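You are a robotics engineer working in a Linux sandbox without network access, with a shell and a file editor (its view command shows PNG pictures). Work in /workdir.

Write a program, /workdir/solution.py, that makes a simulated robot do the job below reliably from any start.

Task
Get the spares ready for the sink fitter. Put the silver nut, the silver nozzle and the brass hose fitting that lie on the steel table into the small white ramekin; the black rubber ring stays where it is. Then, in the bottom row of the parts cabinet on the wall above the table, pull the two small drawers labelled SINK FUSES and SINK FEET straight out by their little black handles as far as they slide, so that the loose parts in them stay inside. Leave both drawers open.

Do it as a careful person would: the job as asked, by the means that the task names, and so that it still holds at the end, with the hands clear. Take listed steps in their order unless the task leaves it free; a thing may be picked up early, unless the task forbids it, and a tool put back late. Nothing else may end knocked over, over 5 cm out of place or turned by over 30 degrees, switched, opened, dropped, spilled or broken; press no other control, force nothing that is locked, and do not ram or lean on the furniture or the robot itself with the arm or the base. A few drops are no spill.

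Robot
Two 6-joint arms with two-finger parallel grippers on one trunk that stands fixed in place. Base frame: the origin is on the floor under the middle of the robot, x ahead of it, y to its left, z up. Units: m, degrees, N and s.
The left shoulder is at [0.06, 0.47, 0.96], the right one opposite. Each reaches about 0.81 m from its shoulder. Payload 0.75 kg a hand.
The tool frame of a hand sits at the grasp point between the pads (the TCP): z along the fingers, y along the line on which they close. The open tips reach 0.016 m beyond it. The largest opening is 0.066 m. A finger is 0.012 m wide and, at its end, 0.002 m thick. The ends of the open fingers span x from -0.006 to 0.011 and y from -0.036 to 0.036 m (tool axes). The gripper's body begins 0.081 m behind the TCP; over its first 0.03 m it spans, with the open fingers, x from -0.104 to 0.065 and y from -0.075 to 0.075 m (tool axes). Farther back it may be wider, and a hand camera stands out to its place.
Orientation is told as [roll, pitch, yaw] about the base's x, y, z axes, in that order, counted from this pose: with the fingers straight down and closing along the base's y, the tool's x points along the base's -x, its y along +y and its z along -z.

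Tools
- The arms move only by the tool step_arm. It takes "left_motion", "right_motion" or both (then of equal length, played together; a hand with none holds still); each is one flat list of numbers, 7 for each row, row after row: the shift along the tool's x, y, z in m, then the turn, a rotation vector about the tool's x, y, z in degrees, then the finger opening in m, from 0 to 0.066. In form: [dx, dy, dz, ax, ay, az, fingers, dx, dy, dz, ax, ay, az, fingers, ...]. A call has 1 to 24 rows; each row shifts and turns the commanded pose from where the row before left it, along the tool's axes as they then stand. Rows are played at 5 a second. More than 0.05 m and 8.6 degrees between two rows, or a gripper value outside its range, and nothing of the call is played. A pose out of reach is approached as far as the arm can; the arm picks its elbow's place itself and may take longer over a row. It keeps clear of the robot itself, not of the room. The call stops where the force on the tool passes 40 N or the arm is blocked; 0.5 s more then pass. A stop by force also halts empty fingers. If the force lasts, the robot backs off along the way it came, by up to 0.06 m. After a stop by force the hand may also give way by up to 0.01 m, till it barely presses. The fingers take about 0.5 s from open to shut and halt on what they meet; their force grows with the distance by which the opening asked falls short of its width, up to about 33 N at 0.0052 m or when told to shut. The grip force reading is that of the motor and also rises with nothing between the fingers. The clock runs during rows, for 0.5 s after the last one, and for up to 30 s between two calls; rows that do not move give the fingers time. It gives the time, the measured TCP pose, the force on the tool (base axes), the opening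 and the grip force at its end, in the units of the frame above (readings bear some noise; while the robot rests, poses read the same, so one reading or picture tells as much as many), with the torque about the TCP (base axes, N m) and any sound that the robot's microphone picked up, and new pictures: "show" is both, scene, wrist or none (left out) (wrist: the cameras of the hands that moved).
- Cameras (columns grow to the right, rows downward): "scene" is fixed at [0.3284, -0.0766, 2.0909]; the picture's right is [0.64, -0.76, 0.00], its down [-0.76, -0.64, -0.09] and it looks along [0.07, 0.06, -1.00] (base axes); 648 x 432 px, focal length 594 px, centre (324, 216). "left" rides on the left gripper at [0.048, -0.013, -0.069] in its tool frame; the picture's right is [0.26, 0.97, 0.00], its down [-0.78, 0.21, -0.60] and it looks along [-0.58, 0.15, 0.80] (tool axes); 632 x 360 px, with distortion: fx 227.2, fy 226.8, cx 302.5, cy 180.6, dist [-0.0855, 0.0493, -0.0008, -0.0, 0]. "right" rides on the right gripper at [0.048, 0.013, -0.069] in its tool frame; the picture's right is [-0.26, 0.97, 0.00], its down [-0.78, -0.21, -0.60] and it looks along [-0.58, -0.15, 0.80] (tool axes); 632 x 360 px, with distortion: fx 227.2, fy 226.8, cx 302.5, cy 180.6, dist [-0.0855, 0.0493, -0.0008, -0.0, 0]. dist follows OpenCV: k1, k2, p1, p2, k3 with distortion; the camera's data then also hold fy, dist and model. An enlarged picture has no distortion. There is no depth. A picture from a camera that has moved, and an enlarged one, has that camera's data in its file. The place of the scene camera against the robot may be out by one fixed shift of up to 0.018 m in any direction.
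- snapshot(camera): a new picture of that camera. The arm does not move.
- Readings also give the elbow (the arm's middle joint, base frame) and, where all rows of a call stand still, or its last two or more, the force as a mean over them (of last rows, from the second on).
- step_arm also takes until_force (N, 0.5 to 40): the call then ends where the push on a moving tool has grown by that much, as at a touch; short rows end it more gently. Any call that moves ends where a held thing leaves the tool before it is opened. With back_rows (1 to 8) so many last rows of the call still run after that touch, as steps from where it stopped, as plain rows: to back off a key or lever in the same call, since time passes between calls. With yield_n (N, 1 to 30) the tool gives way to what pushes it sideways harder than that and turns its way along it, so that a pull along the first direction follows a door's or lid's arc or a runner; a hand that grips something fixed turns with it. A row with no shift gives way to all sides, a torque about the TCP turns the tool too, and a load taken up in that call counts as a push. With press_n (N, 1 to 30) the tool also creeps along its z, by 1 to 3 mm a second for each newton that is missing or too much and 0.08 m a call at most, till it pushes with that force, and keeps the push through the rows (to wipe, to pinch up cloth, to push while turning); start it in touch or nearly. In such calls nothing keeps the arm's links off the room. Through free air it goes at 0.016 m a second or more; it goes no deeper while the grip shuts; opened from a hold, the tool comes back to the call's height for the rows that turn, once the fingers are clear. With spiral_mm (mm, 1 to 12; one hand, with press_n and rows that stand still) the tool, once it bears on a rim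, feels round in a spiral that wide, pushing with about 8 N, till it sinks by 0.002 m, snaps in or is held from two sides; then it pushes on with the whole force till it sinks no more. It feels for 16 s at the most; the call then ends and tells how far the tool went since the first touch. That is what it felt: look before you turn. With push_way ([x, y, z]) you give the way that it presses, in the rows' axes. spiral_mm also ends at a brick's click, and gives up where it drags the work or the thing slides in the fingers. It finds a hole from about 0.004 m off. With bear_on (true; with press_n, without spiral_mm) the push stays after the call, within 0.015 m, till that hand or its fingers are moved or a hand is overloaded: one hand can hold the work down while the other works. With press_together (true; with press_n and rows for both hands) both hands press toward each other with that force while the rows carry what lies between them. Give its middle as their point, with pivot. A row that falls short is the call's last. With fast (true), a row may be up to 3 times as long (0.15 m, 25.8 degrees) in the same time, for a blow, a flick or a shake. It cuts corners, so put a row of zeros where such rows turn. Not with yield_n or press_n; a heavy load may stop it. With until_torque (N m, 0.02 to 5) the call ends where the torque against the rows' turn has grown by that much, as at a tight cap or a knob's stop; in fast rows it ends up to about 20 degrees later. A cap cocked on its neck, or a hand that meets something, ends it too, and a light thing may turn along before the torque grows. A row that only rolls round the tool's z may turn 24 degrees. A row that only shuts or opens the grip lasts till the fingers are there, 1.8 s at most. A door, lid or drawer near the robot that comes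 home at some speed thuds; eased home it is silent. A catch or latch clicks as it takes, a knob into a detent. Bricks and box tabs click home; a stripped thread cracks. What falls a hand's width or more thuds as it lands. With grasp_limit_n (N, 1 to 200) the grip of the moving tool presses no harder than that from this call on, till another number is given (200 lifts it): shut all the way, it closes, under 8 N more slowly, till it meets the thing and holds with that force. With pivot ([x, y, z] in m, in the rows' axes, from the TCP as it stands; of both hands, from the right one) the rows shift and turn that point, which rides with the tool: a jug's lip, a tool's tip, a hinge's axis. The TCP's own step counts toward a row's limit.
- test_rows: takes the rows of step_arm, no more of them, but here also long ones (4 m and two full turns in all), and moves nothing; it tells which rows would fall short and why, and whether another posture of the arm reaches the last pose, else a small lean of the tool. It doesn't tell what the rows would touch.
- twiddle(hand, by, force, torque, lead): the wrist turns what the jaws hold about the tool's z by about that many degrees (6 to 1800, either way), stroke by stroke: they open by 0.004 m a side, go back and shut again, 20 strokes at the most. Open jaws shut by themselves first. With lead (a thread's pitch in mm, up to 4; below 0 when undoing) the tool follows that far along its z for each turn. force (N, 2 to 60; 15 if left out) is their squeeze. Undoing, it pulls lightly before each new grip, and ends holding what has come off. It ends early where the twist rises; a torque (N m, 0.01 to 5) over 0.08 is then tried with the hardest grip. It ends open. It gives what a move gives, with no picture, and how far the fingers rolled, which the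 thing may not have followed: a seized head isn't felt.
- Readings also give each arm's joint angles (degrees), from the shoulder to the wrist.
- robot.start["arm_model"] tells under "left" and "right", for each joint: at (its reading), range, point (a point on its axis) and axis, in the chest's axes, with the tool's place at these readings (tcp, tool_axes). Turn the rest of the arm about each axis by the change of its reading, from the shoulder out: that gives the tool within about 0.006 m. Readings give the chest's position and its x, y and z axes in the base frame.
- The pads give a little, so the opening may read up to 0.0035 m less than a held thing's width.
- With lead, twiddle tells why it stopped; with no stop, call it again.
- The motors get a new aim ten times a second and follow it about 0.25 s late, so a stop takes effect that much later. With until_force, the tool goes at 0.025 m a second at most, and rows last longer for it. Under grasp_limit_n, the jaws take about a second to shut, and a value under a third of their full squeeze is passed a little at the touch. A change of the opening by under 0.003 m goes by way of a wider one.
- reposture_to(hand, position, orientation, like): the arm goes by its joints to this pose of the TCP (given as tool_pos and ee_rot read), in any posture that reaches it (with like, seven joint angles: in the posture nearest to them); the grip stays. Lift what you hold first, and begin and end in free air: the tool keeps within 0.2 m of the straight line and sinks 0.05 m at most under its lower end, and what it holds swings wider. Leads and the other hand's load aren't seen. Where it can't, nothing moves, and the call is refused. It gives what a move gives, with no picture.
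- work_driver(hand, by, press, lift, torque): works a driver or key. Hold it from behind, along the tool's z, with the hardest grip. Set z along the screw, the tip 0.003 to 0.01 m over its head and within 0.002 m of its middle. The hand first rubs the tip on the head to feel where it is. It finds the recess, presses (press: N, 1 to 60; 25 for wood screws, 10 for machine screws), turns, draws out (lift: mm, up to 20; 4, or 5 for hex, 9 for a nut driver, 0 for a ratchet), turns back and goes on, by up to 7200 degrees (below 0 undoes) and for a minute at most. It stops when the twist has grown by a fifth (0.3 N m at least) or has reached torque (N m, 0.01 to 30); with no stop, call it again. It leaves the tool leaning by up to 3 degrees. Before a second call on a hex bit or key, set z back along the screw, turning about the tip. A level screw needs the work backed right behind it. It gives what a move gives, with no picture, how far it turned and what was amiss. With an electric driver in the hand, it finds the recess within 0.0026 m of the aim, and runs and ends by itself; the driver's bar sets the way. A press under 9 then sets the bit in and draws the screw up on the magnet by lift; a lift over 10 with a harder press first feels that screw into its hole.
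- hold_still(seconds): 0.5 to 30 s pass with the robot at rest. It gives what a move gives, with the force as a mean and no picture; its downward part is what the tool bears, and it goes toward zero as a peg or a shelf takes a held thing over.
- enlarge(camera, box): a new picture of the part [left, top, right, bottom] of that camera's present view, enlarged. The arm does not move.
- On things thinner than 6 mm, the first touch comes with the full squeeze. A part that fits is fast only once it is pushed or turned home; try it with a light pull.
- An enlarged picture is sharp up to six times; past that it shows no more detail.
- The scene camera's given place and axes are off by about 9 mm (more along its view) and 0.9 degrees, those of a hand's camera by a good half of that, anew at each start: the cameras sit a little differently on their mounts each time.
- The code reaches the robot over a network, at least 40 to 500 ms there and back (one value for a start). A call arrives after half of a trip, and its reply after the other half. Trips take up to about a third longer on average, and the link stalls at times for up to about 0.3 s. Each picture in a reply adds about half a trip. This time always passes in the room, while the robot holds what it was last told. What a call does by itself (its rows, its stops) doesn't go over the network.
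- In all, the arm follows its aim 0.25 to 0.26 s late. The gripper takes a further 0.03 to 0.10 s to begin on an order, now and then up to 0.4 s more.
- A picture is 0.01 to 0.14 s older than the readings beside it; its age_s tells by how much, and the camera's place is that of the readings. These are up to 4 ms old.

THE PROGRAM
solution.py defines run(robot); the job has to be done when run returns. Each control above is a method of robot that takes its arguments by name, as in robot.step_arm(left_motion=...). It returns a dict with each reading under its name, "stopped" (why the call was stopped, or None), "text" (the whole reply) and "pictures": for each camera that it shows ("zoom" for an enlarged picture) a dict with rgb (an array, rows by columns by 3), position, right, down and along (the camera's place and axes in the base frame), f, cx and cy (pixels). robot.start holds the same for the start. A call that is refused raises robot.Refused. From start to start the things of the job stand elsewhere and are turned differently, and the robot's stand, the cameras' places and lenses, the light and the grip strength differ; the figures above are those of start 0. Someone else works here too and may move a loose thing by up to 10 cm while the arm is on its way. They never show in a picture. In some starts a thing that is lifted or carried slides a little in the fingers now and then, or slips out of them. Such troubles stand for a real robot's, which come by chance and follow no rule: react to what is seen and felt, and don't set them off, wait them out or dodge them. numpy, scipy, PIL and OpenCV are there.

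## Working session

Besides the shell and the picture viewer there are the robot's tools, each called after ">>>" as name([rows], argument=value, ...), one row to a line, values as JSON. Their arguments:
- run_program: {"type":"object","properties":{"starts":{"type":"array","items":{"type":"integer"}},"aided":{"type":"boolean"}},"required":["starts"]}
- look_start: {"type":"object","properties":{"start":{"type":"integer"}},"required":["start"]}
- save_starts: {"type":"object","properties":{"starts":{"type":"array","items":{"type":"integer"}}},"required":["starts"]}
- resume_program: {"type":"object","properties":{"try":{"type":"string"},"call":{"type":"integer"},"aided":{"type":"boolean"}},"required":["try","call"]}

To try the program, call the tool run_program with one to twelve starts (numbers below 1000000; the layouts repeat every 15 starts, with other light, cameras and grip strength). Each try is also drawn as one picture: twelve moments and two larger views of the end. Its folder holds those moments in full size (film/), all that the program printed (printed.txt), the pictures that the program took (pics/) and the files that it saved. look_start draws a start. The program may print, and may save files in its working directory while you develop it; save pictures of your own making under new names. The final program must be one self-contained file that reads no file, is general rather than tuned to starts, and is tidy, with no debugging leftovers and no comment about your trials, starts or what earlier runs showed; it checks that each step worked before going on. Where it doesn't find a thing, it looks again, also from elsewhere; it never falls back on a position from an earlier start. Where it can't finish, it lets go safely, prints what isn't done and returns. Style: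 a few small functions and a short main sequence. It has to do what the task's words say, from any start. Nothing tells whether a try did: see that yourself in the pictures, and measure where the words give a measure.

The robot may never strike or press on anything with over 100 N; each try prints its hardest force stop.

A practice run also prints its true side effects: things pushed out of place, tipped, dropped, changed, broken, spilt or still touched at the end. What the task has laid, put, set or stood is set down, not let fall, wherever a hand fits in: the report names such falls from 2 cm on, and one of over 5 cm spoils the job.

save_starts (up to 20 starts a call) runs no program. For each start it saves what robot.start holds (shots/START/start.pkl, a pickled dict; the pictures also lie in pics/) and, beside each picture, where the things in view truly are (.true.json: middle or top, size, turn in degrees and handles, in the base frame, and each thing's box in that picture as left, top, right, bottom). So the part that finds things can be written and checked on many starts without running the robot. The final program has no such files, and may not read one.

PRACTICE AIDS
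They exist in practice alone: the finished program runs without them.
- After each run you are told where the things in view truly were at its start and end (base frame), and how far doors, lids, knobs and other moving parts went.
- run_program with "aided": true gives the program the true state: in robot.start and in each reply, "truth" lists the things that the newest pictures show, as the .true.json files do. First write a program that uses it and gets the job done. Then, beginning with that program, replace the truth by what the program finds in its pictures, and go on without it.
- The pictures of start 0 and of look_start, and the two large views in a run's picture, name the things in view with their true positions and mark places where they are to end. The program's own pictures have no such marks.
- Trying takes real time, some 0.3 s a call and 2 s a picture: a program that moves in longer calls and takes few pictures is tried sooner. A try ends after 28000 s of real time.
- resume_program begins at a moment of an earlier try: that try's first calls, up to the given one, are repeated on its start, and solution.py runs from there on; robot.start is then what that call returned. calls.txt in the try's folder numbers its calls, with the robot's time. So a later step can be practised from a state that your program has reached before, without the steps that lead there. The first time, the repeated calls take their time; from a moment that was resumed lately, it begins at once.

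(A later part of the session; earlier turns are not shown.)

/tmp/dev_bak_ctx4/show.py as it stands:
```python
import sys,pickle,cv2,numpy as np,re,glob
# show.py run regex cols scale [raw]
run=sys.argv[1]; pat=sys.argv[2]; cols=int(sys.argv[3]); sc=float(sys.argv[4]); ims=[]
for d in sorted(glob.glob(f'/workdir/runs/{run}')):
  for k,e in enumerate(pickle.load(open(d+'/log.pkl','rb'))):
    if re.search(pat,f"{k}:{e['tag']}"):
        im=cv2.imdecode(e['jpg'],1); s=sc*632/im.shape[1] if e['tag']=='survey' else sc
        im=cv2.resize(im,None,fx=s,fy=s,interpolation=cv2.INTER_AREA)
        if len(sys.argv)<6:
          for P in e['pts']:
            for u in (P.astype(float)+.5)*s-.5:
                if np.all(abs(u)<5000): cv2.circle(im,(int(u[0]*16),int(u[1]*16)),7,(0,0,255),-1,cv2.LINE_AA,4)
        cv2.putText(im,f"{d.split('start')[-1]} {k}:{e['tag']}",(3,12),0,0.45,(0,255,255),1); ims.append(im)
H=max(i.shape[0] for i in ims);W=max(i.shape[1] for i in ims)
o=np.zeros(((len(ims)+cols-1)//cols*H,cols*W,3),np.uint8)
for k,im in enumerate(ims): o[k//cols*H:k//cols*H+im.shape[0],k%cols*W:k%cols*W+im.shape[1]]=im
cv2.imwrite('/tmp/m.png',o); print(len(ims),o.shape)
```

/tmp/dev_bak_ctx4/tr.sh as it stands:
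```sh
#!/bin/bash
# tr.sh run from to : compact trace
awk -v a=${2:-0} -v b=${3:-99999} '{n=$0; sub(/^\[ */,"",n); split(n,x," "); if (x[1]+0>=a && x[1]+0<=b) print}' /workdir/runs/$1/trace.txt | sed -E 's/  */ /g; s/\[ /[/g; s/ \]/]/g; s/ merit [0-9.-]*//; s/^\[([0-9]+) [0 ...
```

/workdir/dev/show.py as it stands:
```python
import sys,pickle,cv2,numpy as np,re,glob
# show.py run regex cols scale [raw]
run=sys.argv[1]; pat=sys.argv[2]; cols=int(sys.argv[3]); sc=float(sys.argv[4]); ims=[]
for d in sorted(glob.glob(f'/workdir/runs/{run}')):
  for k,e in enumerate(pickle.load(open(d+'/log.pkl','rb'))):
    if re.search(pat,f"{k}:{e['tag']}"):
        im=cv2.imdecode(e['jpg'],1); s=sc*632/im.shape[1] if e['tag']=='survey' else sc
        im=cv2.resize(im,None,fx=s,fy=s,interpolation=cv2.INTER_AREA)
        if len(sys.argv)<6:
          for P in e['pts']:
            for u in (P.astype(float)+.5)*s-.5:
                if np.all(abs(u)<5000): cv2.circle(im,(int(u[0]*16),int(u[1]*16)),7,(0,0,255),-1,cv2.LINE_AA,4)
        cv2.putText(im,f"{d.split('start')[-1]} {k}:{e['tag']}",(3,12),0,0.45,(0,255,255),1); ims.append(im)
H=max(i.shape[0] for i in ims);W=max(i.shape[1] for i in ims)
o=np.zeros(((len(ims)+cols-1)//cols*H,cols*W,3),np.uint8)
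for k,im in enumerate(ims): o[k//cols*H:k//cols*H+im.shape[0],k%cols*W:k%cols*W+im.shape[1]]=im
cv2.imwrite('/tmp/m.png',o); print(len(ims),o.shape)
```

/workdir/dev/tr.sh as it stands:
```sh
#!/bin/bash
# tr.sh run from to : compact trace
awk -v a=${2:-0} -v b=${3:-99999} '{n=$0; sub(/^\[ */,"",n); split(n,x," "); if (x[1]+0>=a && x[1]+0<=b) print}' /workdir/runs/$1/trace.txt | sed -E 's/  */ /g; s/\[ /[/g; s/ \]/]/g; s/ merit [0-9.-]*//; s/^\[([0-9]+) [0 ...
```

```bash
cd /workdir/dev; mkdir -p old/v13; cp p*.py x_log.py old/v13/; for d in ../runs/016_*; do echo == $d; grep -E "LETGO|TRUTH|SOUND|STOP|PRINT|cpu [0-9]+ MB|find#|draw_out|drawer#|detour" $d/trace.txt | sed -E 's/  */ /g; s/\[ /[/g; s/ \]/]/g; s/^\[([0-9]+) [0-9.]+\]/\1/; s/([0-9])\.([] ])/\1\2/g' | cut -c1-150; done
```

```text
== ../runs/016_start218
14 find#2 nut r40 score 0.56 shift [-2.1 11.5 -2.6] tilt 2.8
14 detour via [2 2 1 -3 0 1] least gap 16
26 detour via [6 -1 3 -2 0 -2] least gap 15
28 find#7 ramekin r20 score 0.77 shift [2.5 -2.5 1.2] tilt 0.3
29 detour via [3 -2 1 -5 -2 5] least gap 16
37 LETGO nut believed [17.9 7.9] gap -2 tilt 5 true [15 7] gap 1 tilt 0
39 detour via [7 4 3 -22 2 -0] least gap 19
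50 find#13 nozzle r20 score 0.67 shift [-2.2 1.4 -0.9] tilt 0.4
63 find#18 ramekin r20 score 0.80 shift [1.5 -2.4 -1.1] tilt 0.7
73 LETGO nozzle believed [-9.7 -11.4] gap 3 tilt 5 true [-9 -11] gap 4 tilt 4
87 find#24 hose fitting r20 score 0.68 shift [-0.2 0.3 2.1] tilt 1.0
98 find#28 ramekin r20 score 0.79 shift [-0.6 -1.3 -2.1] tilt 0.9
99 detour via [6 -1 3 -2 0 -2] least gap 2
100 TRUTH MOVED wash arm nut [5 -2 0] tilt 0
100 TRUTH MOVED ramekin [5 -2 0] tilt 0
100 TRUTH MOVED rinse nozzle [5 -1 0] tilt 0
108 LETGO hose fitting believed [-11.7 15.7] gap 6 tilt 5 true [-12 16] gap 5 tilt 5
110 detour via [0 3 0 -1 -1 -2] least gap 19
154 draw_out True felt 0.1283 lead [-8.7 -1.8 19.1] F [1.8, -4.7, 0.5] w 0.0075 bend 53
158 drawer#43 col 1 felt 0.12831022956583815 seen 0.1300 score 0.46
159 detour via [6 -1 3 -2 0 -2] least gap 4
178 draw_out True felt 0.1285 lead [-5.6 1.5 13.3] F [-2.9, 0.5, 0.3] w 0.0078 bend 81
182 drawer#48 col 0 felt 0.12856035387026987 seen 0.1324 score 0.66
186 PRINT All done.
186 cpu 94 MB 378
== ../runs/016_start219
13 find#2 nut r40 score 0.62 shift [-13.5 12.6 -0.1] tilt 3.3
25 find#6 ramekin r20 score 0.72 shift [0 1.9 -0.3] tilt 0.1
34 LETGO nut believed [17 -7.6] gap 11 tilt 6 true [16 -7] gap 12 tilt 6
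47 find#12 nozzle r20 score 0.68 shift [0.9 -2.2 -0.5] tilt 0.7
58 find#16 ramekin r20 score 0.73 shift [-1 0.3 -0.5] tilt 0.2
59 detour via [-0 -2 2 -3 -1 1] least gap 21
67 LETGO nozzle believed [-11.9 17.5] gap 13 tilt 11 true [-13 17] gap 14 tilt 10
81 find#23 hose fitting r40 score 0.57 shift [-4.1 10.5 10.1] tilt 5.7
91 find#27 ramekin r20 score 0.69 shift [-0.5 0.8 0.6] tilt 1.4
92 detour via [0 -1 -2 -3 1 2] least gap 19
96 STOP stopped in row 3 (right hand): the force on the tool passed its limit at 40 N (the readings are from after the stop); the commanded pose is no
98 STOP stopped in row 3 (right hand): the force on the tool passed its limit at 40 N (the readings are from after the stop); the commanded pose is no
99 STOP stopped in row 3 (right hand): the force on the tool passed its limit at 40 N (the readings are from after the stop); the commanded pose is no
100 STOP stopped in row 1 (right hand): the force on the tool passed its limit at 40 N (the readings are from after the stop); the commanded pose is n
101 detour via [-1 -4 0 2 -2 -3] least gap 31
103 find#32 ramekin r20 score 0.68 shift [-0.3 -1.3 0.3] tilt 0.4
104 detour via [0 -1 -2 -3 1 2] least gap 20
110 STOP stopped in row 5 (right hand): the force on the tool passed its limit at 40 N (the readings are from after the stop); the commanded pose is n
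111 STOP stopped in row 5 (right hand): the force on the tool passed its limit at 40 N (the readings are from after the stop); the commanded pose is n
113 detour via [0 -1 -2 -3 1 2] least gap 19
115 find#37 ramekin r20 score 0.71 shift [-0.9 -1.7 0.6] tilt 0.3
116 detour via [0 -1 -2 -3 1 2] least gap 19
122 STOP stopped in row 5 (right hand): the force on the tool passed its limit at 40 N (the readings are from after the stop); the commanded pose is n
123 STOP stopped in row 5 (right hand): the force on the tool passed its limit at 40 N (the readings are from after the stop); the commanded pose is n
125 PRINT out of the right arm's reach
126 TRUTH MOVED rinse nozzle [3 3 0] tilt 0
127 TRUTH MOVED wash arm nut [3 4 0] tilt 0
127 TRUTH MOVED rinse nozzle [7 6 0] tilt 0
128 TRUTH MOVED wash arm nut [3 1 0] tilt 1
130 LETGO hose fitting believed [-9.8 -2.2] gap 4 tilt 7 true [-11 -4] gap 2 tilt 33
172 draw_out True felt 0.1274 lead [-7.3 -2.9 18.9] F [8.3, 4.4, 0.7] w 0.0075 bend 64
176 drawer#52 col 1 felt 0.12741610407065002 seen 0.1300 score 0.50
177 detour via [6 -1 3 -2 0 -2] least gap 1
196 draw_out True felt 0.1272 lead [-6.6 -1.5 13.4] F [8.4, 2.8, -0.1] w 0.007 bend 91
200 drawer#57 col 0 felt 0.1272014111945215 seen 0.1372 score 0.43
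204 PRINT All done.
204 cpu 86 MB 496
== ../runs/016_start220
14 find#2 nut r40 score 0.63 shift [4 12 -3.8] tilt 1.9
34 find#8 ramekin r20 score 0.74 shift [3.2 -1.5 -0.4] tilt 0.7
43 LETGO nut believed [11.8 -10.6] gap 3 tilt 8 true [9 -9] gap 3 tilt 10
56 find#14 nozzle r20 score 0.73 shift [3 -0.1 0.1] tilt 0.6
67 find#18 ramekin r20 score 0.72 shift [-2.9 1.4 0] tilt 0.6
75 TRUTH MOVED ramekin [-3 1 0] tilt 0
76 LETGO nozzle believed [-19.1 3.9] gap 3 tilt 20 true [-18 4] gap 2 tilt 19
89 find#24 hose fitting r20 score 0.57 shift [3.1 -2.9 0.8] tilt 0.4
99 find#28 ramekin r20 score 0.71 shift [-2.9 2.3 -1.6] tilt 0.6
106 TRUTH MOVED ramekin [-1 3 0] tilt 0
107 TRUTH MOVED rinse nozzle [4 2 3] tilt 20
108 TRUTH MOVED rinse nozzle [-3 1 0] tilt 23
109 LETGO hose fitting believed [1.5 22.2] gap 5 tilt 15 true [3 19] gap 2 tilt 15
110 TRUTH MOVED rinse nozzle [-5 -3 -3] tilt 0
155 draw_out True felt 0.1260 lead [-7.1 -2.1 21.1] F [3.2, 2.7, 0.9] w 0.0074 bend 54
159 drawer#44 col 1 felt 0.12614161927785883 seen 0.1307 score 0.54
160 detour via [6 -1 3 -2 0 -2] least gap -1
178 draw_out True felt 0.1272 lead [-4 0.7 13.9] F [-3.7, 2.4, 0.7] w 0.0075 bend 82
182 drawer#49 col 0 felt 0.1272937363752984 seen 0.1317 score 0.53
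186 PRINT All done.
186 cpu 85 MB 366
== ../runs/016_start221
1 detour via [-7 -3 13 0 -7 1] least gap -1
17 find#2 nut r40 score 0.66 shift [7 23.2 3] tilt 4.0
33 find#7 ramekin r20 score 0.71 shift [-0.4 0.6 1.4] tilt 0.6
34 detour via [-0 -2 2 -3 -1 1] least gap 22
42 LETGO nut believed [15.9 6.4] gap 15 tilt 18 true [15 7] gap 12 tilt 19
44 detour via [-4 12 -3 -2 -5 -2] least gap 21
58 find#13 nozzle r20 score 0.61 shift [-1.1 0.6 -0.1] tilt 0.4
68 find#17 ramekin r20 score 0.72 shift [-1.3 -0.1 1.6] tilt 0.8
69 detour via [-0 -2 2 -3 -1 1] least gap 19
77 LETGO nozzle believed [-17.5 -14.5] gap 17 tilt 4 true [-19 -16] gap 19 tilt 1
93 find#23 hose fitting r20 score 0.64 shift [0.8 1.5 0.3] tilt 0.5
103 find#27 ramekin r20 score 0.72 shift [-2.4 -0.7 0.5] tilt 0.9
104 detour via [-0 -2 2 -3 -1 1] least gap 18
112 LETGO hose fitting believed [-16.2 12.7] gap 11 tilt 1 true [-17 12] gap 10 tilt 1
158 draw_out True felt 0.1286 lead [-8.9 -2.8 20.2] F [2.7, -5.6, -2.7] w 0.0075 bend 58
162 drawer#42 col 1 felt 0.12857864023994137 seen 0.1450 score 0.38
163 detour via [6 -1 3 -2 0 -2] least gap 0
181 draw_out True felt 0.1289 lead [-5.3 -3.8 15] F [4.1, 6.2, 0.3] w 0.0074 bend 86
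185 drawer#47 col 0 felt 0.12898099118138878 seen 0.1300 score 0.42
189 PRINT All done.
189 cpu 91 MB 495
== ../runs/016_start222
10 TRUTH MOVED levelling foot [-12 -12 85] tilt 0
16 find#2 nut r40 score 0.65 shift [-8.2 -7.5 -4.1] tilt 2.9
24 detour via [2 2 1 -3 0 1] least gap 17
26 find#6 ramekin r20 score 0.76 shift [-2.6 -1.1 1.2] tilt 1.4
36 LETGO nut believed [11.7 10.2] gap 0 tilt 4 true [11 9] gap 1 tilt 4
43 TRUTH MOVED levelling foot [12 12 -85] tilt 0
46 TRUTH MOVED levelling foot [-12 -12 85] tilt 0
52 find#13 nozzle r40 score 0.49 shift [-5.2 4.3 -7.4] tilt 2.5
53 find#14 nozzle r60 score 0.42 shift [-5.2 4.5 -7.1] tilt 1.8
64 find#18 ramekin r20 score 0.82 shift [-2.4 4 1.6] tilt 0.8
65 detour via [3 -2 1 -5 -2 5] least gap 19
74 LETGO nozzle believed [2.7 -19] gap 0 tilt 7 true [1 -20] gap 2 tilt 6
81 TRUTH MOVED levelling foot [12 12 -85] tilt 0
84 TRUTH MOVED levelling foot [-12 -12 85] tilt 0
87 detour via [7 4 3 -22 2 -0] least gap 12
89 find#24 hose fitting r20 score 0.61 shift [0.6 1.2 0.9] tilt 0.6
89 detour via [1 -1 3 -2 -1 1] least gap 6
97 detour via [2 2 1 -3 0 1] least gap 17
99 find#28 ramekin r20 score 0.86 shift [-2.1 0.4 -0.9] tilt 1.0
100 detour via [-0 -2 2 -3 -1 1] least gap 19
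107 TRUTH MOVED wash arm nut [-4 -1 0] tilt 0
107 TRUTH MOVED ramekin [-3 0 0] tilt 0
107 TRUTH MOVED rinse nozzle [-4 0 0] tilt 0
108 LETGO hose fitting believed [-20.9 -2.9] gap 5 tilt 5 true [-18 -5] gap 4 tilt 5
115 TRUTH MOVED levelling foot [12 12 -85] tilt 0
118 TRUTH MOVED levelling foot [-12 -12 85] tilt 0
155 draw_out True felt 0.1277 lead [-7.4 -1.1 19.3] F [1.1, 4.4, 0.3] w 0.0074 bend 51
159 drawer#43 col 1 felt 0.12740572210594614 seen 0.1299 score 0.54
160 detour via [6 -1 3 -2 0 -2] least gap 2
179 draw_out True felt 0.1279 lead [-5.5 -2.4 14.1] F [-2.1, -6.5, -1.0] w 0.0074 bend 82
183 drawer#48 col 0 felt 0.12787436298895605 seen 0.1311 score 0.56
187 PRINT All done.
187 cpu 106 MB 493
== ../runs/016_start223
1 detour via [-2 -1 6 -0 0 -5] least gap -9
15 find#2 nut r40 score 0.60 shift [-4.1 -1.7 -6.1] tilt 2.5
25 find#6 ramekin r20 score 0.67 shift [2.5 0.6 0] tilt 0.4
34 LETGO nut believed [16 6.8] gap 15 tilt 28 true [18 7] gap 12 tilt 30
48 find#12 nozzle r20 score 0.67 shift [-2.4 -1.7 -0.4] tilt 0.6
59 find#16 ramekin r20 score 0.68 shift [1.5 -0.1 0.7] tilt 0.1
69 LETGO nozzle believed [-22.6 10.1] gap 17 tilt 9 true [-23 9] gap 17 tilt 10
83 find#22 hose fitting r20 score 0.63 shift [2.5 -1.9 1.6] tilt 0.7
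94 find#26 ramekin r20 score 0.72 shift [-3.4 -0.7 0] tilt 0.9
103 LETGO hose fitting believed [-7.9 -17.5] gap 5 tilt 4 true [-8 -18] gap 4 tilt 5
105 detour via [-2 4 -4 -5 17 -13] least gap 18
146 draw_out True felt 0.1278 lead [-7.1 -4.5 19.4] F [1.9, -6.5, -2.0] w 0.0075 bend 58
150 drawer#41 col 1 felt 0.12774882709659996 seen 0.1300 score 0.44
151 detour via [6 -1 3 -2 0 -2] least gap 0
171 draw_out True felt 0.1270 lead [-6 -4.1 14.2] F [7.5, 9.6, 2.0] w 0.0075 bend 88
175 drawer#46 col 0 felt 0.12709602631667538 seen 0.1300 score 0.53
179 PRINT All done.
179 cpu 149 MB 493
== ../runs/016_start225
14 find#2 nut r40 score 0.58 shift [1.3 6.3 -4.5] tilt 2.4
25 find#6 ramekin r20 score 0.77 shift [-5.8 4.1 1.2] tilt 0.2
36 LETGO nut believed [15.4 -9.7] gap 2 tilt 5 true [14 -9] gap 1 tilt 3
49 find#12 nozzle r20 score 0.77 shift [0.3 -1 -0.2] tilt 0.6
60 find#16 ramekin r20 score 0.72 shift [-1.7 0.1 0.2] tilt 0.2
61 detour via [-0 -2 2 -3 -1 1] least gap 22
69 LETGO nozzle believed [-3.1 16.5] gap 7 tilt 5 true [-5 16] gap 9 tilt 5
82 find#22 hose fitting r20 score 0.58 shift [1.7 -2.2 -0] tilt 0.8
95 find#26 ramekin r20 score 0.75 shift [-0.4 -0.2 -1.1] tilt 0.1
104 LETGO hose fitting believed [-16.1 -12.7] gap 5 tilt 14 true [-12 -13] gap 1 tilt 19
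149 draw_out True felt 0.1284 lead [-4.7 -1.2 16.9] F [-3.1, 1.5, 0.1] w 0.0075 bend 52
153 drawer#42 col 1 felt 0.12858046660575595 seen 0.1300 score 0.47
154 detour via [6 -1 3 -2 0 -2] least gap 1
173 draw_out True felt 0.1283 lead [-3.5 -2.1 13.9] F [-3.4, 0.3, 1.0] w 0.0075 bend 82
177 drawer#47 col 0 felt 0.1282782906481295 seen 0.1367 score 0.47
181 PRINT All done.
181 cpu 76 MB 292
== ../runs/016_start230
16 find#2 nut r40 score 0.58 shift [13.4 6.2 -2.5] tilt 0.7
26 detour via [-2 -4 -3 -6 5 7] least gap 33
28 find#6 ramekin r20 score 0.73 shift [1.4 -5 2.1] tilt 0.5
29 detour via [-1 -0 -0 -0 -0 -0] least gap 19
37 LETGO nut believed [16 -9.2] gap 17 tilt 9 true [15 -9] gap 16 tilt 11
53 find#13 nozzle r40 score 0.62 shift [18.9 4.3 -0.7] tilt 10.2
63 find#17 ramekin r20 score 0.73 shift [-3.5 0.4 1.3] tilt 0.8
64 detour via [3 -2 1 -5 -2 5] least gap 18
67 detour via [-1 0 -2 -1 -0 -4] least gap 17
73 LETGO nozzle believed [-21.7 -6.3] gap 21 tilt 8 true [-24 -6] gap 21 tilt 14
88 find#23 hose fitting r20 score 0.61 shift [-0.5 -1.9 1.1] tilt 0.4
98 find#27 ramekin r20 score 0.69 shift [-0.7 4.9 -0.7] tilt 0.6
99 detour via [-1 -4 2 -1 -2 2] least gap 18
107 LETGO hose fitting believed [-15 -12] gap 10 tilt 2 true [-16 -11] gap 8 tilt 6
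152 draw_out True felt 0.1276 lead [-10.7 -1.3 20.4] F [-5.0, -20.9, -5.1] w 0.0075 bend 46
156 drawer#42 col 1 felt 0.1277669752645697 seen 0.1300 score 0.41
157 detour via [6 -1 3 -2 0 -2] least gap 6
175 draw_out True felt 0.1278 lead [-4.2 -1.7 13.7] F [-0.3, -5.1, -1.1] w 0.0072 bend 79
179 drawer#47 col 0 felt 0.12780967242128333 seen 0.1369 score 0.49
183 PRINT All done.
183 cpu 81 MB 473
```

View /workdir/runs/016_start223/film.png

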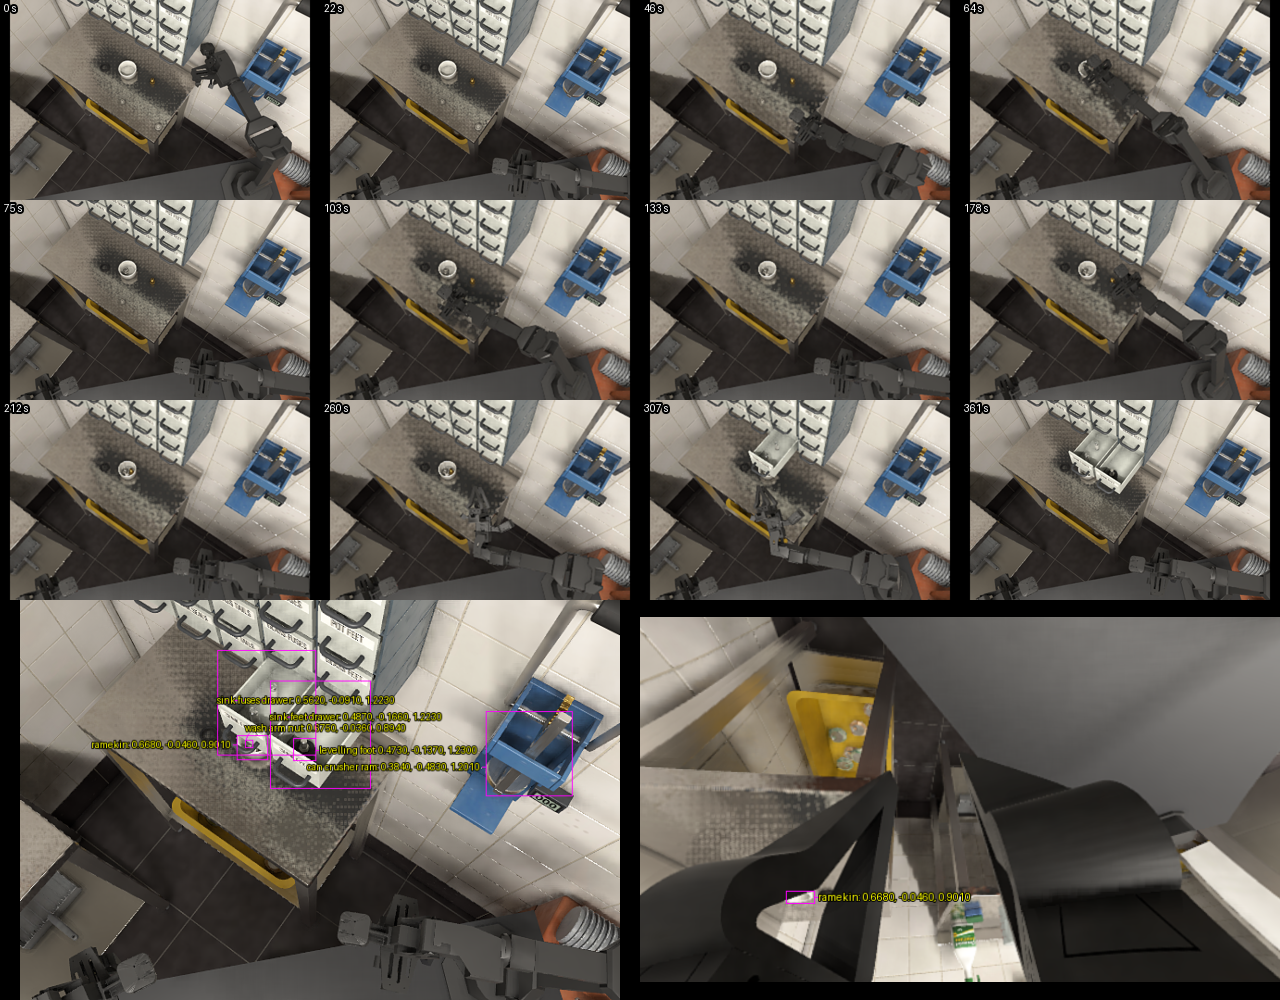

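```bash
cd /workdir/dev; ./tr.sh 016_start219 76 140 | grep -v "^[0-9]* *STOP" | cut -c1-200; echo; ./tr.sh 016_start218 96 110 | cut -c1-200
```

```text
77 survey#21 cpu 9s rame 0.68 e[12 -8]; ring 0.72; nut 0.57 IN e[15 -7]; hose 0.50 e[9 -7]; nozz 0.50 IN e[14 -7]
77 == pick_up right ['hose fitting']
78 fingers 0.0460 moved [-2.5 -1 0.4] lead [0.8 0.5 2.1] F [1.9, 2.1, 2.6] w 0.0461 bend 108
79 travel right at [596.4 -161.7 988.8] pitch 65 q [32 51 35 -8 70 20] miss [3.6 -5.3 -12.7] lead [3 -0.3 3.7] F [-25.4, -15.1, -5.7] w 0.0461 bend 35
80 calibrate#22 right 0.93 mount [-1.5 -2.1 -0.9]
81 find#23 hose fitting r40 score 0.57 shift [-4.1 10.5 10.1] tilt 5.7
81 faced offsets [0.4 0.4 0.2 -4.2 0.9 -0.8] shift [2.1 4.4 0.3]
82 travel right at [581.2 -123.3 962] pitch 40 q [33 38 73 5 18 -0] miss [1.1 0 -1.5] lead [-2.6 0.8 22.1] F [19.5, 11.6, -1.8] w 0.0461 bend 73
82 settle True calls 0 miss [1.1 0 -1.5] deg 0.3 lead [-2.6 0.8 22.1] F [19.5, 11.6, -1.8] w 0.0461 bend 73
83 track#24 hose fitting r16 score 0.63 shift [-5 5.2 -3.4] tilt 2.1
84 settle True calls 1 miss [-1.4 -0.8 -1.9] deg 1.5 lead [1.6 3.8 5.1] F [-16.4, -12.2, 0.4] w 0.0461 bend 67
85 track#25 hose fitting r8 score 0.58 shift [-0.7 -0.4 0.6] tilt 0.5
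86 settle True calls 1 miss [-0 0.5 0.6] deg 1.9 lead [0.8 3.4 4] F [-19.5, -13.9, -1.4] w 0.0461 bend 61
87 track#26 hose fitting r4 score 0.59 shift [-0 -0.1 0.1] tilt 1.0
88 fingers 0.0000 moved [-1.1 2.6 0.7] lead [1.5 0.9 3.8] F [-11.3, -6.0, 1.5] w 0.0114 bend 60
89 picked offsets [-0 0.3 0.4 -3.1 0.3 -4.4] shift [4.7 2.7 1.5]
89 == put_in_ramekin right []
90 travel right at [620.7 -25.9 965.3] pitch 40 q [40 58 37 -8 35 19] miss [0.5 -0.3 1.3] lead [-0.5 3.2 6] F [-24.1, -21.1, -4.6] w 0.0114 bend 37
91 find#27 ramekin r20 score 0.69 shift [-0.5 0.8 0.6] tilt 1.4
91 faced offsets [-0.1 0.2 0.4 -3.2 0.5 -4.5] shift [4.6 3.7 1.6]
92 load#28 hose fitting r10 score 0.46 shift [-0.2 0.2 -1] tilt 9.7
92 release plan fall 8 slot [-15.4 -9.8] held [32.7 1.2 29.5] at [630.7 44.8 936] pitch 25 q [42 69 30 3 15 5]
92 detour via [0 -1 -2 -3 1 2] least gap 19
93 travel right at [635.5 48.4 977.4] pitch 25 q [42 70 20 3 24 5] miss [0.5 0.1 -0] lead [-1.5 2.6 8.4] F [-27.6, -24.4, -2.9] w 0.0114 bend 19
93 settle True calls 0 miss [0.5 0.1 -0] deg 0.3 lead [-1.5 2.6 8.4] F [-27.6, -24.4, -2.9] w 0.0114 bend 19
94 track#29 ramekin r10 score 0.56 shift [-0.7 -1 -0.1] tilt 0.6
95 load#30 hose fitting r10 score 0.47 shift [0.3 0 0.4] tilt 7.7
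95 release plan fall 8 slot [-14.9 -9.8] held [32.4 0.7 29.8] at [630.5 44.8 936] pitch 25 q [42 68 31 3 14 5]
96 travel right at [635.3 48.4 977.3] pitch 25 q [42 69 22 3 23 5] miss [-0 1.7 -1.5] lead [0 0 0] F [-24.2, -21.9, -4.9] w 0.0114 bend 20
96 settle True calls 0 miss [-0 1.7 -1.5] deg 0.2 lead [0 0 0] F [-24.2, -21.9, -4.9] w 0.0114 bend 20
97 track#31 ramekin r10 score 0.58 shift [-0.4 0 -0] tilt 0.4
100 lower miss [4.4 5.5 57.3] lead [0 0 0] F [-15.2, -12.3, -2.8] w 0.0114 bend 21
101 detour via [-1 -4 0 2 -2 -3] least gap 31
102 travel right at [620.7 -25.9 965.3] pitch 40 q [40 57 38 -8 34 19] miss [1.7 -0.3 3.7] lead [-0.7 -2.6 17.4] F [25.8, 21.2, -0.8] w 0.0114 bend 38
103 find#32 ramekin r20 score 0.68 shift [-0.3 -1.3 0.3] tilt 0.4
103 faced offsets [-0.2 0.2 0.7 -3.2 0.3 -4.7] shift [5.2 7.2 2]
104 load#33 hose fitting r10 score 0.52 shift [0.6 0 0] tilt 5.2
104 release plan fall 8 slot [-14 -9.6] held [31.5 0.1 31] at [629.9 44.6 936] pitch 25 q [42 68 32 3 14 5]
104 detour via [0 -1 -2 -3 1 2] least gap 20
105 travel right at [634.7 48.2 977.5] pitch 25 q [42 68 23 3 22 5] miss [-0.9 -0.5 -2.1] lead [-0.2 3.2 -5.4] F [-27.1, -23.0, -1.9] w 0.0114 bend 23
105 settle True calls 0 miss [-0.9 -0.5 -2.1] deg 0.6 lead [-0.2 3.2 -5.4] F [-27.1, -23.0, -1.9] w 0.0114 bend 23
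106 track#34 ramekin r10 score 0.59 shift [1.3 1.6 -0.4] tilt 0.6
107 load#35 hose fitting r10 score 0.48 shift [-1.2 -0.7 -0.1] tilt 6.6
107 release plan fall 8 slot [-14.9 -10.1] held [32.9 0.5 29] at [631.1 45.4 936] pitch 25 q [42 69 30 3 15 5]
108 travel right at [635.9 49 977.3] pitch 25 q [42 70 20 3 24 5] miss [-0.3 1.1 -0.3] lead [-0.4 1.7 -6.3] F [-29.0, -26.6, -3.4] w 0.0114 bend 20
108 settle True calls 0 miss [-0.3 1.1 -0.3] deg 0.4 lead [-0.4 1.7 -6.3] F [-29.0, -26.6, -3.4] w 0.0114 bend 20
109 track#36 ramekin r10 score 0.54 shift [-0.3 -0.1 -0.2] tilt 0.4
112 lower miss [3.3 4 46.3] lead [-0.5 0.5 2] F [-22.4, -18.2, -4.8] w 0.0114 bend 22
113 detour via [0 -1 -2 -3 1 2] least gap 19
114 travel right at [620.7 -25.9 965.3] pitch 40 q [40 57 38 -8 34 19] miss [1.7 -0.9 3.3] lead [-2.1 -2.7 15.2] F [25.3, 21.4, 0.4] w 0.0114 bend 38
115 find#37 ramekin r20 score 0.71 shift [-0.9 -1.7 0.6] tilt 0.3
115 faced offsets [-0.2 0.2 0.7 -3.2 0.4 -4.7] shift [5.3 7.3 2.4]
116 load#38 hose fitting r10 score 0.47 shift [0.3 0 -0.1] tilt 7.9
116 release plan fall 8 slot [-14.8 -10] held [32.6 0.4 29.5] at [630.8 45.2 936] pitch 25 q [42 68 32 3 14 5]
116 detour via [0 -1 -2 -3 1 2] least gap 19
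117 travel right at [635.6 48.8 977.3] pitch 25 q [42 69 23 3 22 5] miss [-2 -0.1 -1.8] lead [-0.4 3.4 -6.6] F [-27.0, -23.3, -1.6] w 0.0114 bend 23
117 settle True calls 0 miss [-2 -0.1 -1.8] deg 0.8 lead [-0.4 3.4 -6.6] F [-27.0, -23.3, -1.6] w 0.0114 bend 23
118 track#39 ramekin r10 score 0.59 shift [1 1.8 -0.6] tilt 0.1
119 load#40 hose fitting r10 score 0.48 shift [-0.5 -0.2 0.1] tilt 6.2
119 release plan fall 7 slot [-14.8 -10.3] held [33 0.4 28.9] at [631.2 45.4 935.3] pitch 25 q [42 69 30 3 15 5]
120 travel right at [636 49 977.3] pitch 25 q [42 70 20 3 24 5] miss [-0.9 2.5 0.5] lead [0.2 0.4 -8.6] F [-29.8, -24.8, -2.9] w 0.0114 bend 20
120 settle True calls 0 miss [-0.9 2.5 0.5] deg 0.5 lead [0.2 0.4 -8.6] F [-29.8, -24.8, -2.9] w 0.0114 bend 20
121 track#41 ramekin r10 score 0.57 shift [-0.1 -0.2 -0.1] tilt 0.1
124 lower miss [2.3 5.7 42] lead [0.3 -1 -1.3] F [-24.3, -20.9, -4.1] w 0.0114 bend 21
125 == put_on_table right []
125 PRINT out of the right arm's reach
125 == set_down right []
126 TRUTH MOVED rinse nozzle [3 3 0] tilt 0
127 TRUTH MOVED wash arm nut [3 4 0] tilt 0
127 TRUTH MOVED rinse nozzle [7 6 0] tilt 0
128 TRUTH MOVED wash arm nut [3 1 0] tilt 1
130 lower miss [-0.5 1.7 13.4] lead [-1 -2.9 -15.8] F [-16.3, -11.2, 2.0] w 0.0114 bend 21
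130 LETGO hose fitting believed [-9.8 -2.2] gap 4 tilt 7 true [-11 -4] gap 2 tilt 33
131 fingers 0.0204 moved [0.7 -1.2 -0.3] lead [-1.6 -1.8 -15.4] F [0.4, -0.9, 5.0] w 0.0203 bend 21
133 travel right at [165.6 -220.2 1054] pitch 76 q [70 -16 107 0 74 0] miss [-5.2 -6.9 -1] lead [-1 -1.9 -1.6] F [5.4, 10.9, 5.7] w 0.0203 bend 110
140 survey#42 cpu 11s rame 0.68 e[11 -8]; ring 0.73; nut 0.53 IN e[15 -8]; hose 0.47 IN t22 e[10 -8]; nozz 0.44 IN e[10 -9]
140 == find_drawers right []

96 picked offsets [0.5 0.1 0.3 -1.9 -0.9 -0.1] shift [-5.2 -9.3 -1.6]
96 == put_in_ramekin right []
97 travel right at [533.7 -125.2 991.6] pitch 65 q [42 49 37 -16 76 46] miss [-0.8 1.8 1.4] lead [2.9 -0.1 1.7] F [-20.0, -18.4, -8.0] w 0.0117 bend 37
98 find#28 ramekin r20 score 0.79 shift [-0.6 -1.3 -2.1] tilt 0.9
98 faced offsets [0.5 0.1 0.3 -1.9 -1 -0.1] shift [-4.3 -8.4 0.7]
99 load#29 hose fitting r10 score 0.58 shift [-0.2 -0.4 0.4] tilt 9.0
99 release plan fall 1 slot [-10.6 19.1] held [25.4 -0.5 36.2] at [564.1 -50.2 931.7] pitch 45 q [33 55 47 37 45 -53]
99 detour via [6 -1 3 -2 0 -2] least gap 2
100 TRUTH MOVED wash arm nut [5 -2 0] tilt 0
100 TRUTH MOVED ramekin [5 -2 0] tilt 0
100 TRUTH MOVED rinse nozzle [5 -1 0] tilt 0
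101 travel right at [567.7 -55 979.7] pitch 45 q [32 53 41 34 52 -48] miss [0.9 -2.6 -2] lead [2.9 1.4 4] F [-6.5, -3.4, 1.3] w 0.0117 bend 42
101 settle True calls 0 miss [0.9 -2.6 -2] deg 0.7 lead [2.9 1.4 4] F [-6.5, -3.4, 1.3] w 0.0117 bend 42
102 track#30 ramekin r10 score 0.54 shift [4.3 -0.1 1.7] tilt 0.3
103 load#31 hose fitting r10 score 0.63 shift [0 0.1 -0.2] tilt 10.2
103 release plan fall 4 slot [-10.7 17] held [25.6 -0.4 36.2] at [564.2 -47.4 934.4] pitch 50 q [40 53 46 -0 41 4]
104 travel right at [567.8 -52.2 979.3] pitch 50 q [39 52 40 0 48 2] miss [0.7 -1 -4.4] lead [-0.5 2.6 32.1] F [15.6, 11.1, -1.2] w 0.0117 bend 40
104 settle True calls 0 miss [0.7 -1 -4.4] deg 0.6 lead [-0.5 2.6 32.1] F [15.6, 11.1, -1.2] w 0.0117 bend 40
105 track#32 ramekin r10 score 0.58 shift [1.4 -0.4 -0.9] tilt 0.4
108 lower miss [0.3 -0.4 1.8] lead [0.3 2.8 14.5] F [-9.9, -8.5, -3.6] w 0.0117 bend 46
108 LETGO hose fitting believed [-11.7 15.7] gap 6 tilt 5 true [-12 16] gap 5 tilt 5
109 fingers 0.0207 moved [0.7 0.5 0.8] lead [-0.4 2.3 13.7] F [12.4, 11.0, 2.2] w 0.0204 bend 46
110 detour via [0 3 0 -1 -1 -2] least gap 19
```

```bash
cd /workdir/dev; grep -h -E "load#" ../runs/016_*/trace.txt | sed -E 's/.*load#[0-9]+ //; s/r10 score//; s/\[ */[/; s/  */ /g; s/ tilt.*//' | awk '{printf "%s; ", $0} END {print ""}' | sed 's/hose fitting/hose/g; s/ shift//g' | fold -w 230; grep -h -E "track#" ../runs/016_*/trace.txt | awk '{for(i=1;i<=NF;i++) if($i=="score") print $(i-2),$(i-1),$(i+1)}' | sort -k1,2 -k3n | awk '{k=$1" "$2; if(!(k in m)) m[k]=$3; n[k]++} END{for(k in m) print k,"min",m[k],"n",n[k]}' | sort; grep -h "release plan" ../runs/016_start230/trace.txt | cut -c1-170; grep -h -E "phantom|cabinet#.*" ../runs/016_*/trace.txt | grep -B1 phantom | grep -v '^--' | sed -E 's/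  */ /g' | cut -c1-130; python3 show.py '016_*' 'out ' 4 0.7
```

```text
nut 0.49 [-0.2 -0.4 -0.1]; nut 0.54 [0. -0. -0.2]; nozzle 0.63 [-0.2 -0.1 0.7]; nozzle 0.58 [-0.1 -0.1 -0. ]; hose 0.58 [-0.2 -0.4 0.4]; hose 0.63 [0. 0.1 -0.2]; nut 0.49 [-1.3 -0.1 -0.1]; nut 0.53 [2.5 0.4 -0.3]; nozzle 0.54 [-0.
1 0.2 0.5]; nozzle 0.56 [-0.1 0.1 0.1]; hose 0.46 [-0.2 0.2 -1. ]; hose 0.47 [0.3 0. 0.4]; hose 0.52 [0.6 0. 0. ]; hose 0.48 [-1.2 -0.7 -0.1]; hose 0.47 [0.3 0. -0.1]; hose 0.48 [-0.5 -0.2 0.1]; nut 0.50 [-0.1 0.4 0.8]; nut 0.44 [
1.3 0. -0.7]; nozzle 0.66 [-0.4 0.5 0.9]; nozzle 0.56 [0.9 -0.5 -1.4]; hose 0.50 [0.2 1.3 0.7]; hose 0.55 [-0.1 -0.2 -0.1]; nut 0.55 [1. 0.4 -0.3]; nut 0.51 [-1.5 -0.3 0.2]; nozzle 0.59 [0.8 0.1 -1.3]; nozzle 0.55 [0.4 -0.2 0.2]; 
hose 0.54 [0.4 -0.1 0.1]; hose 0.55 [-0.5 -0.3 0.3]; nut 0.42 [-1.5 -1.3 0.5]; nut 0.45 [1.4 0.1 -0.7]; nozzle 0.62 [-0.5 0.6 1.2]; nozzle 0.48 [0.2 -0.5 -0.6]; hose 0.48 [-0.2 -0.5 0.5]; hose 0.57 [0.8 1. -0.8]; nut 0.48 [-1.6 -0
.6 0.3]; nut 0.53 [0.2 -0.3 0.1]; nozzle 0.46 [0.1 -0.3 -0.1]; nozzle 0.53 [0.2 0. -0.2]; hose 0.44 [0.1 -0.6 -1.8]; hose 0.49 [-1. -0.2 0.3]; nut 0.51 [-0.4 1. 0.8]; nut 0.58 [0.3 0.1 -1.4]; nozzle 0.59 [-0.1 0.3 0.3]; nozzle 0.5
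7 [0.6 -0. -0.4]; hose 0.46 [-0.5 0.6 -0.1]; hose 0.42 [-2.1 1. 0.7]; nut 0.52 [-1.8 1.3 0.6]; nut 0.53 [-0.1 0.3 -0.2]; nozzle 0.48 [0.9 0.5 -2.6]; nozzle 0.56 [1. 1.5 2.6]; hose 0.49 [-0.3 1. -0.1]; hose 0.51 [-0.4 0.2 0.2]; 
fitting r16 min 0.58 n 8
fitting r4 min 0.52 n 8
fitting r8 min 0.57 n 8
nozzle r16 min 0.45 n 8
nozzle r4 min 0.48 n 9
nozzle r8 min 0.45 n 8
nut r16 min 0.52 n 8
nut r4 min 0.44 n 12
nut r8 min 0.47 n 8
ramekin r10 min 0.49 n 52
[ 29   57.2]   release plan fall 16 slot [17.  -8.8] held [18.3  0.3 19.9] at [634.7  10.6 928.6] pitch 30 q [-38.  63.  40.  -3.  16.   2.]
[ 32   63.0]   release plan fall 16 slot [17.1 -8.8] held [18.4  0.5 19.7] at [634.8  10.3 928.6] pitch 30 q [-38.  64.  38.  -3.  17.   2.]
[ 64  110.1]   release plan fall 17 slot [-19.7  -7.6] held [23.   0.  26.2] at [597.1   0.2 935.8] pitch 30 q [ 48.  65.  37. -45.  26.  42.]
[ 67  115.5]   release plan fall 19 slot [-18.9  -6.8] held [22.8 -0.3 26.4] at [598.2  -4.1 936.7] pitch 25 q [ 41.  63.  43.  37.  16. -51.]
[ 99  172.2]   release plan fall 8 slot [-16.7 -11.7] held [31.3  0.3 30.7] at [604.1   6.2 937. ] pitch 35 q [-40.  59.  44.   3.  22.  -5.]
[102  176.9]   release plan fall 7 slot [-16.8 -11.7] held [31.6  0.1 30. ] at [604.6   5.9 935.6] pitch 35 q [-40.  59.  44.   3.  22.  -5.]
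[123 228.9] cabinet#34 col 0 score 0.79 moved(room) [ 4.4 -0.3 1.1] deg 0.5
[125 228.9] corner last phantom 0.19 offsets [ 0.6 0.2 -0.1 -2.2 -0.4 0.3] shift [-4.4 -6.8 -0.5]
[145 257.8] cabinet#43 col 0 score 0.78 moved(room) [ 0.1 -0.5 -1.8] deg 0.3
[147 257.8] corner last phantom 0.16 offsets [-0.2 0.1 0.6 -3.1 0.5 -4.8] shift [3.6 6.5 0.2]
[125 230.0] cabinet#35 col 0 score 0.78 moved(room) [-6.6 8.2 4.9] deg 3.9
[127 230.0] corner last phantom 0.20 offsets [ 0.2 0.3 0.5 -2.6 -1. -2.2] shift [-6.1 -1. 0.2]
[130 222.0] cabinet#33 col 0 score 0.81 moved(room) [ 1.4 15.5 2.6] deg 0.7
[132 222.0] corner last phantom 0.17 offsets [-0.8 0.5 -0.4 1.8 0.8 2.6] shift [-11.4 -11.6 6.3]
[125 224.4] cabinet#34 col 0 score 0.74 moved(room) [-1.9 0.5 0.8] deg 0.3
[127 224.4] corner last phantom 0.17 offsets [ 0.4 0.7 -0.6 -0.6 -3. 3.9] shift [-0.6 -3.3 1. ]
[119 254.8] cabinet#32 col 0 score 0.79 moved(room) [-0.4 -0.6 -1.9] deg 0.8
[121 254.8] corner last phantom 0.17 offsets [-1. 0. 0.3 2.7 -0.7 0. ] shift [-1.3 -1.7 2.9]
[120 205.6] cabinet#33 col 0 score 0.75 moved(room) [13.1 3.1 1.7] deg 1.7
[122 205.6] corner last phantom 0.13 offsets [-0.1 0.3 -0.1 -1.2 1.2 -0.4] shift [6.3 5.5 0.8]
[124 214.6] cabinet#33 col 0 score 0.76 moved(room) [-0.1 2.3 1.2] deg 0.2
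[126 214.6] corner last phantom 0.21 offsets [-3. -0. 0.3 10. -2.7 -1.1] shift [-17. -19.3 7.1]
16 (1000, 1768, 3)
```

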